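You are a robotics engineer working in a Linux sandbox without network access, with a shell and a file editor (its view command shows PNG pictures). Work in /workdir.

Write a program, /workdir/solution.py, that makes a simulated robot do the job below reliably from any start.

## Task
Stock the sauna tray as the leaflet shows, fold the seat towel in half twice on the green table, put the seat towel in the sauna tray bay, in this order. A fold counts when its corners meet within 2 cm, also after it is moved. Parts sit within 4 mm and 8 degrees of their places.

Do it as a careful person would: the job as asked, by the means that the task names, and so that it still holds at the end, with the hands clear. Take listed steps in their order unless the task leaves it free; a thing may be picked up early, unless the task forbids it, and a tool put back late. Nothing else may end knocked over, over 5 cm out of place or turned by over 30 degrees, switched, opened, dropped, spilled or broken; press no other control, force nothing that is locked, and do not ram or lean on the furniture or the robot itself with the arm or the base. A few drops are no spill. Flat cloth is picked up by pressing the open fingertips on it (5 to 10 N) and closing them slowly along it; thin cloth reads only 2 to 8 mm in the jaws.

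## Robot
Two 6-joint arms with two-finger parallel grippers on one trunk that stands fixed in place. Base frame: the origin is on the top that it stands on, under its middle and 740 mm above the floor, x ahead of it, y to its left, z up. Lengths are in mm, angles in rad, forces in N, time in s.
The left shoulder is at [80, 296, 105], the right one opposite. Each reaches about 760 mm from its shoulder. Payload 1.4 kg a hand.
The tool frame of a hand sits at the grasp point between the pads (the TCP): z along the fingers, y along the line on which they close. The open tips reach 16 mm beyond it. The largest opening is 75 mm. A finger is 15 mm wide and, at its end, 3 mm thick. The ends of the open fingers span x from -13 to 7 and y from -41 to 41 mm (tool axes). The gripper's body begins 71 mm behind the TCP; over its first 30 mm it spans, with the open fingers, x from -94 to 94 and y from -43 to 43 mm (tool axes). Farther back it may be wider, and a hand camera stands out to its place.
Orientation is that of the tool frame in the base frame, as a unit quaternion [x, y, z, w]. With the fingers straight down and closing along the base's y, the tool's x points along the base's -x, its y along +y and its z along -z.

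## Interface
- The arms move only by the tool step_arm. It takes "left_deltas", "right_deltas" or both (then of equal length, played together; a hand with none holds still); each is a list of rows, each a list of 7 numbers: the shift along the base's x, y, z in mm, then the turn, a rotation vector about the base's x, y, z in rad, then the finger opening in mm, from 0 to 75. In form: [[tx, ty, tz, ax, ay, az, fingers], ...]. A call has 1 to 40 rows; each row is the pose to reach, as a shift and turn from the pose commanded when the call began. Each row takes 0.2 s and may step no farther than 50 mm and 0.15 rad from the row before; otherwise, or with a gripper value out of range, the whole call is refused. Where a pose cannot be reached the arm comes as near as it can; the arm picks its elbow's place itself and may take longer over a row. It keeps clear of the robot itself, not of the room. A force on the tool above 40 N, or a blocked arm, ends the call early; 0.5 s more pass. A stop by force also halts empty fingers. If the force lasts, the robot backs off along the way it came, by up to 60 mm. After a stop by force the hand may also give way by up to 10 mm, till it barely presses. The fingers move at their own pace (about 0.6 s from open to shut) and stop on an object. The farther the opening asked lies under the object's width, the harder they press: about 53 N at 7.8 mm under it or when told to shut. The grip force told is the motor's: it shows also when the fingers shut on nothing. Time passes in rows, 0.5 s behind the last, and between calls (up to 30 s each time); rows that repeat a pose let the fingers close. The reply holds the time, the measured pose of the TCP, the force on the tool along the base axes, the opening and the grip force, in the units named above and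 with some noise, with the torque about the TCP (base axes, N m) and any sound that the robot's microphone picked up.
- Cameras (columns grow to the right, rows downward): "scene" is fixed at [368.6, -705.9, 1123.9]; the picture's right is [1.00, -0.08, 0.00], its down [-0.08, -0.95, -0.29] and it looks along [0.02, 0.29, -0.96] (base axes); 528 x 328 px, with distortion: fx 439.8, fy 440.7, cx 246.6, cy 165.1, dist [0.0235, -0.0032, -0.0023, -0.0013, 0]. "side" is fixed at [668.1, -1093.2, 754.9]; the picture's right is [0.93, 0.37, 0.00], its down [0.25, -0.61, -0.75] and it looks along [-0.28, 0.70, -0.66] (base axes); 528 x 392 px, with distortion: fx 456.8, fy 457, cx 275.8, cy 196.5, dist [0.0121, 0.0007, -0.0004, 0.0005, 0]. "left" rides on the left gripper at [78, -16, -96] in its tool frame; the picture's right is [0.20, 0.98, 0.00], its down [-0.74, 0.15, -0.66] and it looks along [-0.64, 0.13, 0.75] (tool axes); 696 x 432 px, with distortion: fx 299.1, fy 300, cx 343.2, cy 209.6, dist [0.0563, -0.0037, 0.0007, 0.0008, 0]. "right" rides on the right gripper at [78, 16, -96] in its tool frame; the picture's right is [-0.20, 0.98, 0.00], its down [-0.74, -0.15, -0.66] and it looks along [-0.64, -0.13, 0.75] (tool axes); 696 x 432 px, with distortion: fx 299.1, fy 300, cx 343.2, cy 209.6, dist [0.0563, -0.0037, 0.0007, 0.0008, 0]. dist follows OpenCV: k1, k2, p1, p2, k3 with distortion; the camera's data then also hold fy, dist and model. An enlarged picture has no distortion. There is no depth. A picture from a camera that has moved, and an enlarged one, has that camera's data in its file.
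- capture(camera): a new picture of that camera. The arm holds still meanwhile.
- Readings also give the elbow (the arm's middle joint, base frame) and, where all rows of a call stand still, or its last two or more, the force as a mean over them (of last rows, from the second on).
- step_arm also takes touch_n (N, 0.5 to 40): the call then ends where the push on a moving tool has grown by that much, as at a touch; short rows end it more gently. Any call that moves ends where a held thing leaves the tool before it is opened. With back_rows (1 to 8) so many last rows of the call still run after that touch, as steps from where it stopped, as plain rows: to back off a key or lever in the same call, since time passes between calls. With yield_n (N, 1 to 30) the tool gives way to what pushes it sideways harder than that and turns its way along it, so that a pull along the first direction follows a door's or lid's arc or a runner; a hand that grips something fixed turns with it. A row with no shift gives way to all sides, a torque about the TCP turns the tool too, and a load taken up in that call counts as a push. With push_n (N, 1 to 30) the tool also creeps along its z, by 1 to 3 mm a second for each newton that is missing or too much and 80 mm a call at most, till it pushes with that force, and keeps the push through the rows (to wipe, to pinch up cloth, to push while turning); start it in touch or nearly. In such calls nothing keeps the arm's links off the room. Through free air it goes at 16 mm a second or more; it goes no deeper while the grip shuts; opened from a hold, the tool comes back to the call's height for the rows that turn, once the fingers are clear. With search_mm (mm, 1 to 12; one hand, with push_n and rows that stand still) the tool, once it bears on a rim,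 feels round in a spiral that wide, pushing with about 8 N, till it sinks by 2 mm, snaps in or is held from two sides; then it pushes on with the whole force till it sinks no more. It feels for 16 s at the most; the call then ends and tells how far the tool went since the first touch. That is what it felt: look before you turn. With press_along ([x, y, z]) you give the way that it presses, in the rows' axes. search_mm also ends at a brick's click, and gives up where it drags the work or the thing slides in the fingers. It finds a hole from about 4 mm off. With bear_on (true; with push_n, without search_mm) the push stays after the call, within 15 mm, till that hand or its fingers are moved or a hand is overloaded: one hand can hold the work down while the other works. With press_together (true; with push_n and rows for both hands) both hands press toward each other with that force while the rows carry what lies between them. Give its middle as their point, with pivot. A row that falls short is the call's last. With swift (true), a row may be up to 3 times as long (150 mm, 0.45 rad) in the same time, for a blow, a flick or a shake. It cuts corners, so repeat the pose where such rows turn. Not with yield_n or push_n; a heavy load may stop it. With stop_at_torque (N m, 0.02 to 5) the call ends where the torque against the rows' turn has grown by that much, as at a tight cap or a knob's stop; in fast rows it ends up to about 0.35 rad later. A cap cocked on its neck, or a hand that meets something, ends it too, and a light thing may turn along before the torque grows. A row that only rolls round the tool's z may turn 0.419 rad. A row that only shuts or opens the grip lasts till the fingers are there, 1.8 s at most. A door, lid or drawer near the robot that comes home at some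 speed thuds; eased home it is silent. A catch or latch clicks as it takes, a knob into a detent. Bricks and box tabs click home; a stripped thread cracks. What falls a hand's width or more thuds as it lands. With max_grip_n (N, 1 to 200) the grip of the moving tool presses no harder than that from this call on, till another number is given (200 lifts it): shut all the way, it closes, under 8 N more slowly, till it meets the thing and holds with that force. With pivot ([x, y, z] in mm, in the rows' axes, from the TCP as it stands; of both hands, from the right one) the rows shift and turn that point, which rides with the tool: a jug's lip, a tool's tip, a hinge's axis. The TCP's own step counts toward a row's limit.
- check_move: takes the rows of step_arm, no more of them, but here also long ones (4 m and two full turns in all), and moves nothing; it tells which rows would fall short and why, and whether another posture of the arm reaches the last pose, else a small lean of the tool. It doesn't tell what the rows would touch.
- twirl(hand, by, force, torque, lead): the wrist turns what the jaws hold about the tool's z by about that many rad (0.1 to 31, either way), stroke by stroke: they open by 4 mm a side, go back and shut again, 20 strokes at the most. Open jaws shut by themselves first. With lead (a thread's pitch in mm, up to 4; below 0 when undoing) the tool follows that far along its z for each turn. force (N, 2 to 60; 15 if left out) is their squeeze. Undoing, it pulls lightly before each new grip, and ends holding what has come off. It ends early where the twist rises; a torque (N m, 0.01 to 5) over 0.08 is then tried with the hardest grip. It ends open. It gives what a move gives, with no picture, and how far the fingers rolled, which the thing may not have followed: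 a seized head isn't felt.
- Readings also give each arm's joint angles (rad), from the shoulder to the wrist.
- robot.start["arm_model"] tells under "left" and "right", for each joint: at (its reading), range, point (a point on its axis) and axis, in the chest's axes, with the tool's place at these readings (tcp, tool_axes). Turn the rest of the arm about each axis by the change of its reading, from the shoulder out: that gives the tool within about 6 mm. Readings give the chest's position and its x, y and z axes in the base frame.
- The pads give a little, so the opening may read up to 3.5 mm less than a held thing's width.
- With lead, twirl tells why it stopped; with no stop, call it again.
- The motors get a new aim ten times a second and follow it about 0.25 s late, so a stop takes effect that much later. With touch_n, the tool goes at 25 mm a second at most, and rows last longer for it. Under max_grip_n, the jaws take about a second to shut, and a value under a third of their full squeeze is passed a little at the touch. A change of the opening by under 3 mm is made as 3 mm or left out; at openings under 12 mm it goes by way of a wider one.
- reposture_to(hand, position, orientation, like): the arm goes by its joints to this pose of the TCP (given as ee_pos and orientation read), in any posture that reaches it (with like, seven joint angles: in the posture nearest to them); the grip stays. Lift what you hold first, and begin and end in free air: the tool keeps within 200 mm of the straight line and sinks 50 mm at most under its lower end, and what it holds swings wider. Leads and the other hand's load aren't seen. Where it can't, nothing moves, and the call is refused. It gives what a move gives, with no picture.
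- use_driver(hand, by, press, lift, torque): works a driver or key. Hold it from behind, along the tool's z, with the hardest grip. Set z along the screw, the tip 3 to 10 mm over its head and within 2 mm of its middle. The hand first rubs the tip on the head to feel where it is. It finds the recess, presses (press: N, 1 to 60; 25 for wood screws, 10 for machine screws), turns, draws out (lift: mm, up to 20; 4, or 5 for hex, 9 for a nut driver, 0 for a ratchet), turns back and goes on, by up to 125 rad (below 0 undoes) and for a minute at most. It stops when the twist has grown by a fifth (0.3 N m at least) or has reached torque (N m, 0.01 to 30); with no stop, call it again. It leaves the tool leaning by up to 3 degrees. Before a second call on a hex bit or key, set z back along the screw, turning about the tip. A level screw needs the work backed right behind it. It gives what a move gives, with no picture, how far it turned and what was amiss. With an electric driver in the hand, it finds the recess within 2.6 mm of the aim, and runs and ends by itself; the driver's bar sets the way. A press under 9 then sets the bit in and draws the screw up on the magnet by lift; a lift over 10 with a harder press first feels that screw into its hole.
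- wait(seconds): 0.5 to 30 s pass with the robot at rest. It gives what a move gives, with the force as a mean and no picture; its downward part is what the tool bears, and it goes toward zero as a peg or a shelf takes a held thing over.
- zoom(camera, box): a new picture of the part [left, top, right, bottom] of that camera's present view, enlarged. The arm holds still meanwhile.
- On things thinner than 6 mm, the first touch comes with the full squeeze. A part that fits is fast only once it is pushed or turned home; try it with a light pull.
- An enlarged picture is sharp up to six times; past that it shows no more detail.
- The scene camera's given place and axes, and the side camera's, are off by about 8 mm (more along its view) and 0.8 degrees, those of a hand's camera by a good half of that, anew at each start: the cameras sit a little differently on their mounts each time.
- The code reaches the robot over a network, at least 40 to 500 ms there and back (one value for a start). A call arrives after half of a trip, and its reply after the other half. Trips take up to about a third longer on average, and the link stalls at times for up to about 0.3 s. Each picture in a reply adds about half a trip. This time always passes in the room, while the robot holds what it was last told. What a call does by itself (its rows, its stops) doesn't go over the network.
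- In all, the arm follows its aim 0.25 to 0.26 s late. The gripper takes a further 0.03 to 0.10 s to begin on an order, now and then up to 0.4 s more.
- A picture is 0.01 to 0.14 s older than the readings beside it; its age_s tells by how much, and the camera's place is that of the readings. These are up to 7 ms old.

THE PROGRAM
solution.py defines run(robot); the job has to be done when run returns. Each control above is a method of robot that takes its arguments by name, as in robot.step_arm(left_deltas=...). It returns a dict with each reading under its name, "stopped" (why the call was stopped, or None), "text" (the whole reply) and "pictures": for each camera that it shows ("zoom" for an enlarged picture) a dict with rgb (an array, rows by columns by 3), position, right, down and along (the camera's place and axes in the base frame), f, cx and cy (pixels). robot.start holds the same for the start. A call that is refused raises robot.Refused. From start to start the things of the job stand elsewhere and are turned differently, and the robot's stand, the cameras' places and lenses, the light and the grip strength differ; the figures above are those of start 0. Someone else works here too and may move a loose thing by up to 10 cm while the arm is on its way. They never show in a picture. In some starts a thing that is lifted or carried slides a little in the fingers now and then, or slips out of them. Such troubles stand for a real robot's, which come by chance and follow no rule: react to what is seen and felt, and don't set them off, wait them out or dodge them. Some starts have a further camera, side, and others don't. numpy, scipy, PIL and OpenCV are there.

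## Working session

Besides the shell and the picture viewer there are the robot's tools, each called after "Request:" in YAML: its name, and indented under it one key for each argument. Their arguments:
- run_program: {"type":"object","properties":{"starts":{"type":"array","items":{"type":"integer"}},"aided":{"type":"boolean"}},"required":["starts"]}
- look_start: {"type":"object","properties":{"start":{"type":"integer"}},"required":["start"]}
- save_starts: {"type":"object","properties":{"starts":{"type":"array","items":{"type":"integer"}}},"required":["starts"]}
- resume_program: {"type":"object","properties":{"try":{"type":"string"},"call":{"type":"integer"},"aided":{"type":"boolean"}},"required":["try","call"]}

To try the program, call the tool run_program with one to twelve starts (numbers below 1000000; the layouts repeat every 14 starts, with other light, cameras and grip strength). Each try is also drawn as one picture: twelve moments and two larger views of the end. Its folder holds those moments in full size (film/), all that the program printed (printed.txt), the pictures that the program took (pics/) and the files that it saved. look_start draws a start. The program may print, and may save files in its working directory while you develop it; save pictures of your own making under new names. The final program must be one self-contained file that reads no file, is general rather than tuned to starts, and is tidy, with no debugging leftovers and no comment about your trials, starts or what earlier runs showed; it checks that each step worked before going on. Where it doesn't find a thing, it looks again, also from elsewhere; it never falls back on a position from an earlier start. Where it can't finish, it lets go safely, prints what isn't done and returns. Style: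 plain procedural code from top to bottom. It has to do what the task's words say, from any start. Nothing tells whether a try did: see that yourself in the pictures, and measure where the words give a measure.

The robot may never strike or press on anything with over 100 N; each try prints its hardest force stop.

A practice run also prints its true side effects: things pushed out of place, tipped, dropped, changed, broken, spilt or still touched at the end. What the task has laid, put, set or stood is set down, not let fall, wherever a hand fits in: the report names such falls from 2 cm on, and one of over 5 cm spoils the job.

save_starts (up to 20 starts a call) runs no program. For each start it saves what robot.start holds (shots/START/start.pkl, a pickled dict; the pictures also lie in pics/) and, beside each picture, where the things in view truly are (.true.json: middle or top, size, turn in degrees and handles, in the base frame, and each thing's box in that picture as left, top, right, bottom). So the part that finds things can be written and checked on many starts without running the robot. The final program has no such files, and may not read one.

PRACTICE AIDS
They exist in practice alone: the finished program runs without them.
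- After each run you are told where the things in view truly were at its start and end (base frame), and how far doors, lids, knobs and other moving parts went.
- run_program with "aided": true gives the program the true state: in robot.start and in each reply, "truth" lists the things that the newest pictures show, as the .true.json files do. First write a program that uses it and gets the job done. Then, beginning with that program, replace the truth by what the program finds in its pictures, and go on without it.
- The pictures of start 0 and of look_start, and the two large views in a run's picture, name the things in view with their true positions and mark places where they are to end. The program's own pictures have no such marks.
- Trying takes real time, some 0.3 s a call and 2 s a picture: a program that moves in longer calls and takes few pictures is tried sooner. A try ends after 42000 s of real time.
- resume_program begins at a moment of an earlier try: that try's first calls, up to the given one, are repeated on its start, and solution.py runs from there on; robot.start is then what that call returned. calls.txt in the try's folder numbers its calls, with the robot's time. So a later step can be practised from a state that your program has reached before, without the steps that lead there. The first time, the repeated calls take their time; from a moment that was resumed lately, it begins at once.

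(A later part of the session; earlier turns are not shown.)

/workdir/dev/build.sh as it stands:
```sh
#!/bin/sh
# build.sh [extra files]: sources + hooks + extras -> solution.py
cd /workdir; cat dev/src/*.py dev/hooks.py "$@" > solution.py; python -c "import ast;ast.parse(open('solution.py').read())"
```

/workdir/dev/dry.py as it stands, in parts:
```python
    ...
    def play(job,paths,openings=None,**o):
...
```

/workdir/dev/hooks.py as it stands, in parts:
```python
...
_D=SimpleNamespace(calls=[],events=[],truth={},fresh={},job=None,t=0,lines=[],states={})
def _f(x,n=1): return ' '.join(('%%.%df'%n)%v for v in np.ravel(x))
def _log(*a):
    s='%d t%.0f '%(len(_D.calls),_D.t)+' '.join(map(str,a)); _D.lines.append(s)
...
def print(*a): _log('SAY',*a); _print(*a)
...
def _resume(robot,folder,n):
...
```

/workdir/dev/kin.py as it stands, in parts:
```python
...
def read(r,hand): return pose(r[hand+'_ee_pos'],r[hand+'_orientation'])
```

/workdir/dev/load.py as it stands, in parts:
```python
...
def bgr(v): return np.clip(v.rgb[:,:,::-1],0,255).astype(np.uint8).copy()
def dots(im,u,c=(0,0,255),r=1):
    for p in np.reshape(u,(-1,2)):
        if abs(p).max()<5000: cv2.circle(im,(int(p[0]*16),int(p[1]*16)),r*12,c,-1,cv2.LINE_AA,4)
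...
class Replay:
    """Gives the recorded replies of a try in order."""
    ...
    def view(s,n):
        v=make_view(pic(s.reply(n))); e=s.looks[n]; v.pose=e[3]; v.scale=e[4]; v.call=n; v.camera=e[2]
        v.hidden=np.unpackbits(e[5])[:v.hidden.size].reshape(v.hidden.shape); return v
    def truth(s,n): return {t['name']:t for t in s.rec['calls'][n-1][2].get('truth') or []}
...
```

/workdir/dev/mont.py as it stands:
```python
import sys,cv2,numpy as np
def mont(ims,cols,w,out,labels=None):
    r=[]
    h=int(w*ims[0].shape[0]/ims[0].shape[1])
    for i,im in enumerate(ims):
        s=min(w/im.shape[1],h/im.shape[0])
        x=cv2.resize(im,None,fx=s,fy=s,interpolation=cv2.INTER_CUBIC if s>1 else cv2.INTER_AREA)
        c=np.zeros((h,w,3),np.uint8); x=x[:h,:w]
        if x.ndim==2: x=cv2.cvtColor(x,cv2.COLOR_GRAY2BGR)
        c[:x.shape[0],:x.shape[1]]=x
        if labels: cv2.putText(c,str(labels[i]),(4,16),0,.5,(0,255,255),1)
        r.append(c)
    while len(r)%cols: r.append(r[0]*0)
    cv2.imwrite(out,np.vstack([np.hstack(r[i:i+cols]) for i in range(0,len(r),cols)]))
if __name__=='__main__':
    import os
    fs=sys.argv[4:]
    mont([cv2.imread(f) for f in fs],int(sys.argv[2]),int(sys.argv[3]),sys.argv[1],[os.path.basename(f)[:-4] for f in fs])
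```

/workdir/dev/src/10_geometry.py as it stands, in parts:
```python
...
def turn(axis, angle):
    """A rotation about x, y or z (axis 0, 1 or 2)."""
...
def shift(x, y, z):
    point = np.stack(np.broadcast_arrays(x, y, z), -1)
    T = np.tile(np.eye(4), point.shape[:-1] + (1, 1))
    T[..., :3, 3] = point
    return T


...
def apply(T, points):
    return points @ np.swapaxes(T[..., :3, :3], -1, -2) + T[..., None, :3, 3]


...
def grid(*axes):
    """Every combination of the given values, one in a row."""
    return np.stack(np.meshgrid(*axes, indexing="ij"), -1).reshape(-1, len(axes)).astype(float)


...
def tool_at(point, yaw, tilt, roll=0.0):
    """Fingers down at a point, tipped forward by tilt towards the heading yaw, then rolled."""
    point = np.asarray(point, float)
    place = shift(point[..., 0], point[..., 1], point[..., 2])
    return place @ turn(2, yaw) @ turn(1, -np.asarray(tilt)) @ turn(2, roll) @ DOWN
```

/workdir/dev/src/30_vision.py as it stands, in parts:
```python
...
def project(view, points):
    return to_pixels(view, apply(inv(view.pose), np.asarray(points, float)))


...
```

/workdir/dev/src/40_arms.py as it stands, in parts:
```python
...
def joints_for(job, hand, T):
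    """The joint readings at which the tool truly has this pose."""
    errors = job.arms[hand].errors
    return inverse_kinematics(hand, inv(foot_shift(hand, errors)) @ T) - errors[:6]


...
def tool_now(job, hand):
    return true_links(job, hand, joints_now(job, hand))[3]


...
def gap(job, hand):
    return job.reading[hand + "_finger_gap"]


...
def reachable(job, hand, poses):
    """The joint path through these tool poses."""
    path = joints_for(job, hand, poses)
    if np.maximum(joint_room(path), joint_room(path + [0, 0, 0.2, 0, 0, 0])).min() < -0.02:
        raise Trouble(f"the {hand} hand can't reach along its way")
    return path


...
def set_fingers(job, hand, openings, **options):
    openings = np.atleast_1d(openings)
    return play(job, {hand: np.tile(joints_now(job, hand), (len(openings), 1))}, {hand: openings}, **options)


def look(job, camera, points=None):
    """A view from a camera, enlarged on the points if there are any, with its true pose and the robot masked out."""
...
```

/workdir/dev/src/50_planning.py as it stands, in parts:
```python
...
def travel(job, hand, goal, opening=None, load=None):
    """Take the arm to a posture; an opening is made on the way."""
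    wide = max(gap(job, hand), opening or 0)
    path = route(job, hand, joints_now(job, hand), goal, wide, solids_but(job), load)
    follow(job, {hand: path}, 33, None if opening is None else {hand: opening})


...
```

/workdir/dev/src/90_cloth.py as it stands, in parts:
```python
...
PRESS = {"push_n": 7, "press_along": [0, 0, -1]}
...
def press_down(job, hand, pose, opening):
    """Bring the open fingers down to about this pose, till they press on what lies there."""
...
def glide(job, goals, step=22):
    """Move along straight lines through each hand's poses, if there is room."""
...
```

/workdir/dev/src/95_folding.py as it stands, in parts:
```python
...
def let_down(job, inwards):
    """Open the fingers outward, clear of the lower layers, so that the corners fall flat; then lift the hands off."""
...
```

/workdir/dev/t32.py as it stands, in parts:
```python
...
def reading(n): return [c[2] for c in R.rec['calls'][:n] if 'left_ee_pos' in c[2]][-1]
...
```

View /workdir/tmp/m.png

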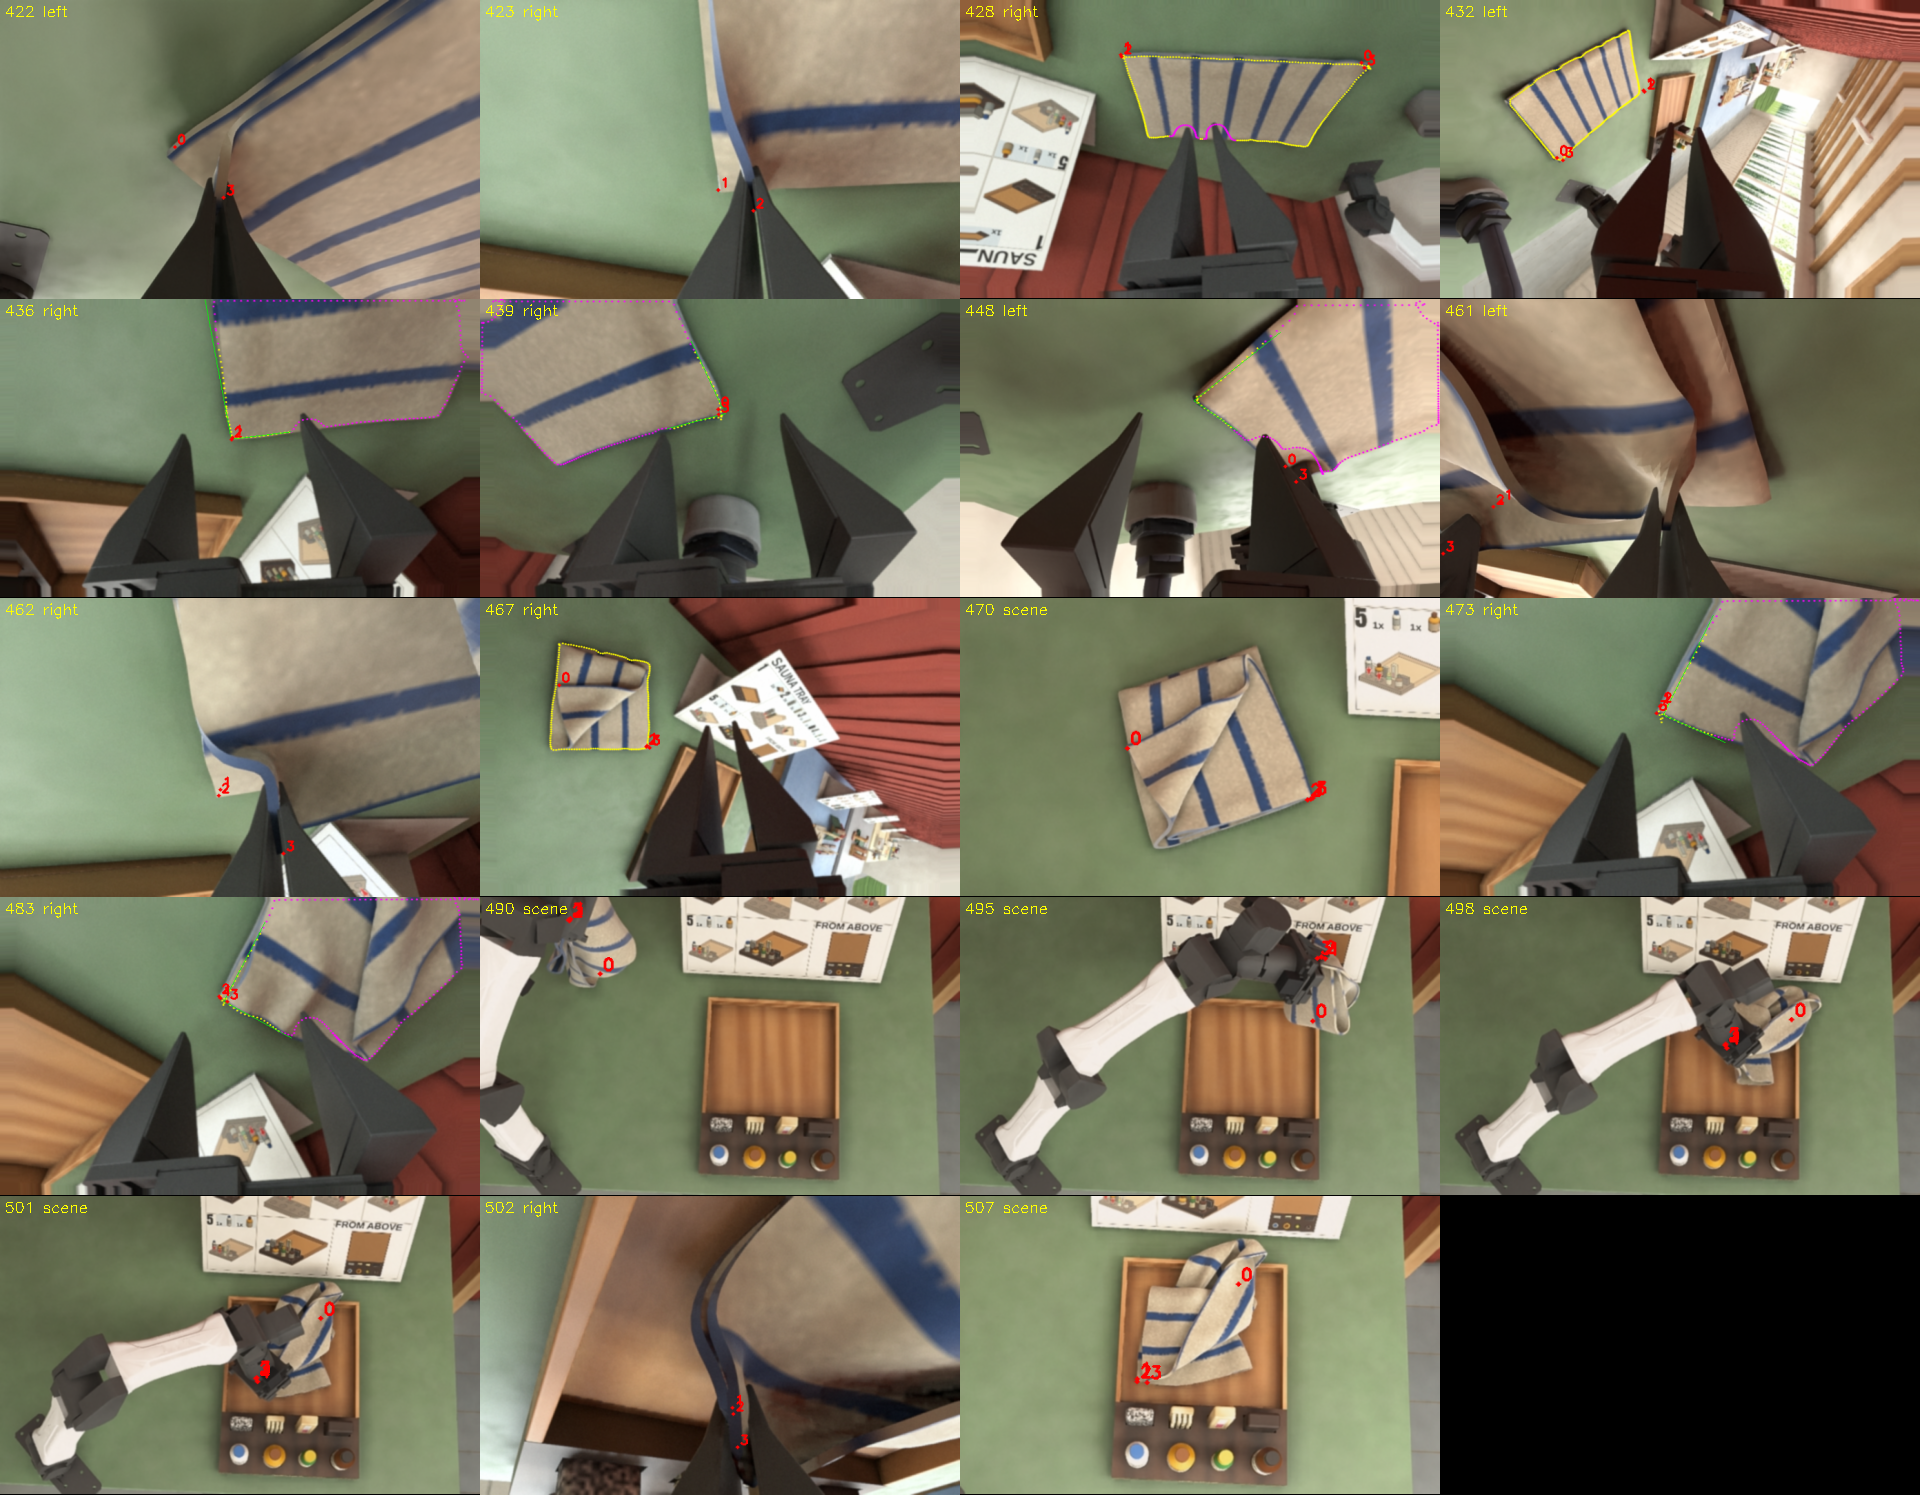

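```bash
cd /workdir
cat > dev/x4lib.py <<'EOF'
def _c(job,h,label,pic=True):
    look(job,h,apply(tool_now(job,h),grid([-35,35],[-55,55],[-10,25]))); C=np.array(_D.fresh['seat towel']['own_corners']); T=tool_now(job,h)
    c=apply(inv(_D.frame),C); i=[k for k in _D.ids]
    _log('C',h,label,'gap',gap(job,h),'F',_f(job.reading[h+'_force'],0),'corners',' | '.join(_f(c[k],0) for k in i),'tips',_f(apply(inv(_D.frame)@T,np.array([[0,-gap(job,h)/2,16],[0,gap(job,h)/2,16.]])),0))
def _truth(job):
    look(job,'scene',grid([100,500],[-300,100],[0])); return np.array(_D.fresh['seat towel']['own_corners'])
def _trial(job,h,ids,way,lateral,yaw,depth,opening,dz,cap,layers,force=7,iron=False,tilt=0,staged=False,lift=60):
    """way: heading of the closing direction (inward); lateral: offset to its left; inner finger at depth."""
    C=_truth(job); _D.ids=ids; _D.frame=shift(*C[ids[0]][:2],0)@turn(2,way); inward=_D.frame[:3,0]
    press=dict(PRESS,push_n=force)
    pins=tool_at(apply(_D.frame,np.array([[depth,lateral,2.4*layers+7*np.sin(tilt)]]))[0],yaw,tilt); side=np.sign(pins[:3,1]@inward)
    op=np.r_[np.linspace(opening,13+2*layers,10),2*layers]; sway=np.minimum(dz/op,cap)
    poses=pins@turn(0,-side*sway)@shift(0,-side*op/2,-16)
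    travel(job,h,joints_for(job,h,shift(0,0,55)@poses[0]),opening)
    press_down(job,h,shift(0,0,2.5*layers)@poses[0],opening); _c(job,h,'down')
    for a,b in ((0,3),(3,6),(6,9)) if staged else ((0,9),):
        play(job,{h:reachable(job,h,poses[a:b+1]@inv(poses[a])@tool_now(job,h))},{h:op[a:b+1]},**press); _c(job,h,'close')
    play(job,{h:reachable(job,h,poses[[10,10,10]]@inv(poses[9])@tool_now(job,h))},{h:[0,0,0]}); _c(job,h,'shut')
    T=tool_now(job,h)
    glide(job,{h:[shift(*inward*lift/3+[0,0,lift])@T]},12); _c(job,h,'up')
    glide(job,{h:[shift(*-5*inward+[0,0,30])@T,shift(*-5*inward+[0,0,3*layers+5])@T]},8)
    if iron:
        for rows in (6,3): set_fingers(job,h,[0]*rows,**press)
        play(job,{h:reachable(job,h,poses[::-1]@inv(poses[-1])@tool_now(job,h))},{h:op[::-1]},**press); _c(job,h,'ironed')
        glide(job,{h:[shift(0,0,60)@tool_now(job,h)]},12)
    else: let_down(job,{h:inward})
    _c(job,h,'released')
EOF
cat > dev/x4.py <<'EOF'
def _main(robot):
    job=_resume(robot,'049_start2',433)
    b=-0.39
    _trial(job,'right',[0,3],b+np.pi/2,-25,b+2.98,45,65,4.8,0.16,2,staged=True)
    _trial(job,'right',[1,2],b+np.pi/2,25,b+0.1,62,54,0,0,2,iron=True,staged=True)
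EOF
sh dev/build.sh dev/x4lib.py dev/x4.py
cat > dev/cm.py <<'EOF'
exec(open('/workdir/dev/load.py').read())
R=Replay(sys.argv[1])
L=[l for l in open(R.folder+'/log.txt') if ' C ' in l or 'CRASH' in l]; print(''.join(l[:170] for l in L))
ims=[];ns=[int(l.split()[0]) for l in L if ' C ' in l]
for n in ns:
    v=R.view(n); im=bgr(v); dots(im,project(v,np.array(R.truth(n)['seat towel']['own_corners'])),r=4); ims.append(im)
mont(ims,4,400,'/workdir/tmp/m.png',list(map(str,ns)))
EOF
```

```text
(no output)
```

Request:
resume_program:
  try: "049_start2"
  call: 476
  aided: true

```text
start 2: the program ran to its end; ended at 955 s after 54 calls; force stops 0; side effects: none; picture: runs/050_start2/film.png
truly, at the start (base frame, mm): tar shampoo bottle middle [453.0, -198.0, 57.0], turned -25.0 degrees; lotion bottle middle [154.0, -330.0, 52.0], turned 131.0 degrees; birch scent bottle middle [250.0, -316.0, 49.0], turned -47.0 degrees; sauna honey bottle middle [179.0, -428.0, 40.0], turned -138.0 degrees; tar soap bar middle [300.0, -375.0, 35.0], turned 103.0 degrees; sauna sand timer middle [482.0, -267.0, 9.0], turned -44.0 degrees; nail brush middle [354.0, -253.0, 43.0], turned -136.0 degrees; pumice stone middle [242.0, -461.0, 38.0], turned 78.0 degrees; seat towel middle [217.0, -139.0, 21.0], its own corners [[182.0, -137.0, 3.0], [99.0, -172.0, 3.0], [236.0, -263.0, 3.0], [270.0, 8.0, 3.0]], 29% lying open; green table top [375.0, -191.0, 0.0], turned -45.0 degrees; sauna tray bay top [541.0, -463.0, 5.0], turned -45.0 degrees; sauna tray middle [502.0, -502.0, 15.0], turned -45.0 degrees
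truly, at the end (base frame, mm): tar shampoo bottle middle [466.0, -675.0, 63.0], turned -69.0 degrees; lotion bottle middle [330.0, -537.0, 58.0], turned 11.0 degrees; birch scent bottle middle [420.0, -629.0, 55.0], turned 147.0 degrees; sauna honey bottle middle [378.0, -584.0, 46.0], turned 117.0 degrees; tar soap bar middle [504.0, -628.0, 41.0], turned 135.0 degrees; sauna sand timer middle [458.0, -583.0, 71.0], turned -45.0 degrees; nail brush middle [418.0, -540.0, 49.0], turned -45.0 degrees; pumice stone middle [372.0, -497.0, 44.0], turned 134.0 degrees; seat towel middle [317.0, -94.0, 6.0], its own corners [[136.0, -118.0, 3.0], [427.0, -243.0, 3.0], [424.0, -249.0, 9.0], [135.0, -128.0, 9.0]], 50% lying open; green table top [375.0, -191.0, 0.0], turned -45.0 degrees; sauna tray bay top [541.0, -463.0, 5.0], turned -45.0 degrees; sauna tray middle [502.0, -502.0, 15.0], turned -45.0 degrees; leaflet middle [753.0, -277.0, 133.0], turned -45.0 degrees
487 t954 END cpu 1 8
```

```bash
cd /workdir && python dev/cm.py 050_start2
```

```text
446 t900 C right down gap 64.8 F -1 0 7 corners 0 0 3 | -2 -4 19 tips 45 -26 5 -19 -16 0
448 t902 C right close gap 47.0 F -3 -1 7 corners 3 -1 3 | 1 -7 20 tips 44 -27 4 -2 -19 -0
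450 t904 C right close gap 32.4 F -3 -0 9 corners 17 -5 3 | 16 -10 19 tips 44 -27 4 12 -22 -0
452 t906 C right close gap 16.5 F -2 -2 7 corners 33 -9 6 | 32 -13 21 tips 46 -28 5 30 -26 2
454 t907 C right shut gap 7.0 F 1 -3 5 corners 43 -13 8 | 40 -17 23 tips 46 -30 5 39 -28 4
456 t910 C right up gap 6.8 F -0 -1 -0 corners 64 -9 65 | 62 -14 80 tips 68 -29 63 61 -28 61
460 t916 C right released gap 43.5 F -0 -1 -1 corners 4 -1 3 | -6 -3 8 tips 38 -27 94 -5 -20 87
470 t933 C right down gap 53.5 F 1 -0 8 corners 0 0 1 | -1 3 4 tips 9 20 2 62 25 2
472 t935 C right close gap 40.8 F -2 -2 6 corners 9 1 1 | 8 3 4 tips 18 21 3 58 25 2
474 t937 C right close gap 28.9 F -2 -2 7 corners 20 3 2 | 18 5 4 tips 27 23 2 56 26 2
476 t939 C right close gap 16.5 F 0 1 3 corners 30 5 2 | 28 8 4 tips 37 26 5 54 28 4
478 t941 C right shut gap 8.1 F -2 -2 1 corners 37 7 2 | 35 10 4 tips 47 28 4 55 29 4
480 t943 C right up gap 8.1 F -2 -1 -1 corners 69 7 46 | 60 7 56 tips 69 26 62 77 27 62
485 t952 C right ironed gap 53.7 F 2 2 7 corners -4 8 1 | -9 8 3 tips 2 26 2 56 31 3
487 t954 C right released gap 54.3 F 0 1 -1 corners -3 1 3 | -9 2 9 tips -5 25 58 49 31 57
```

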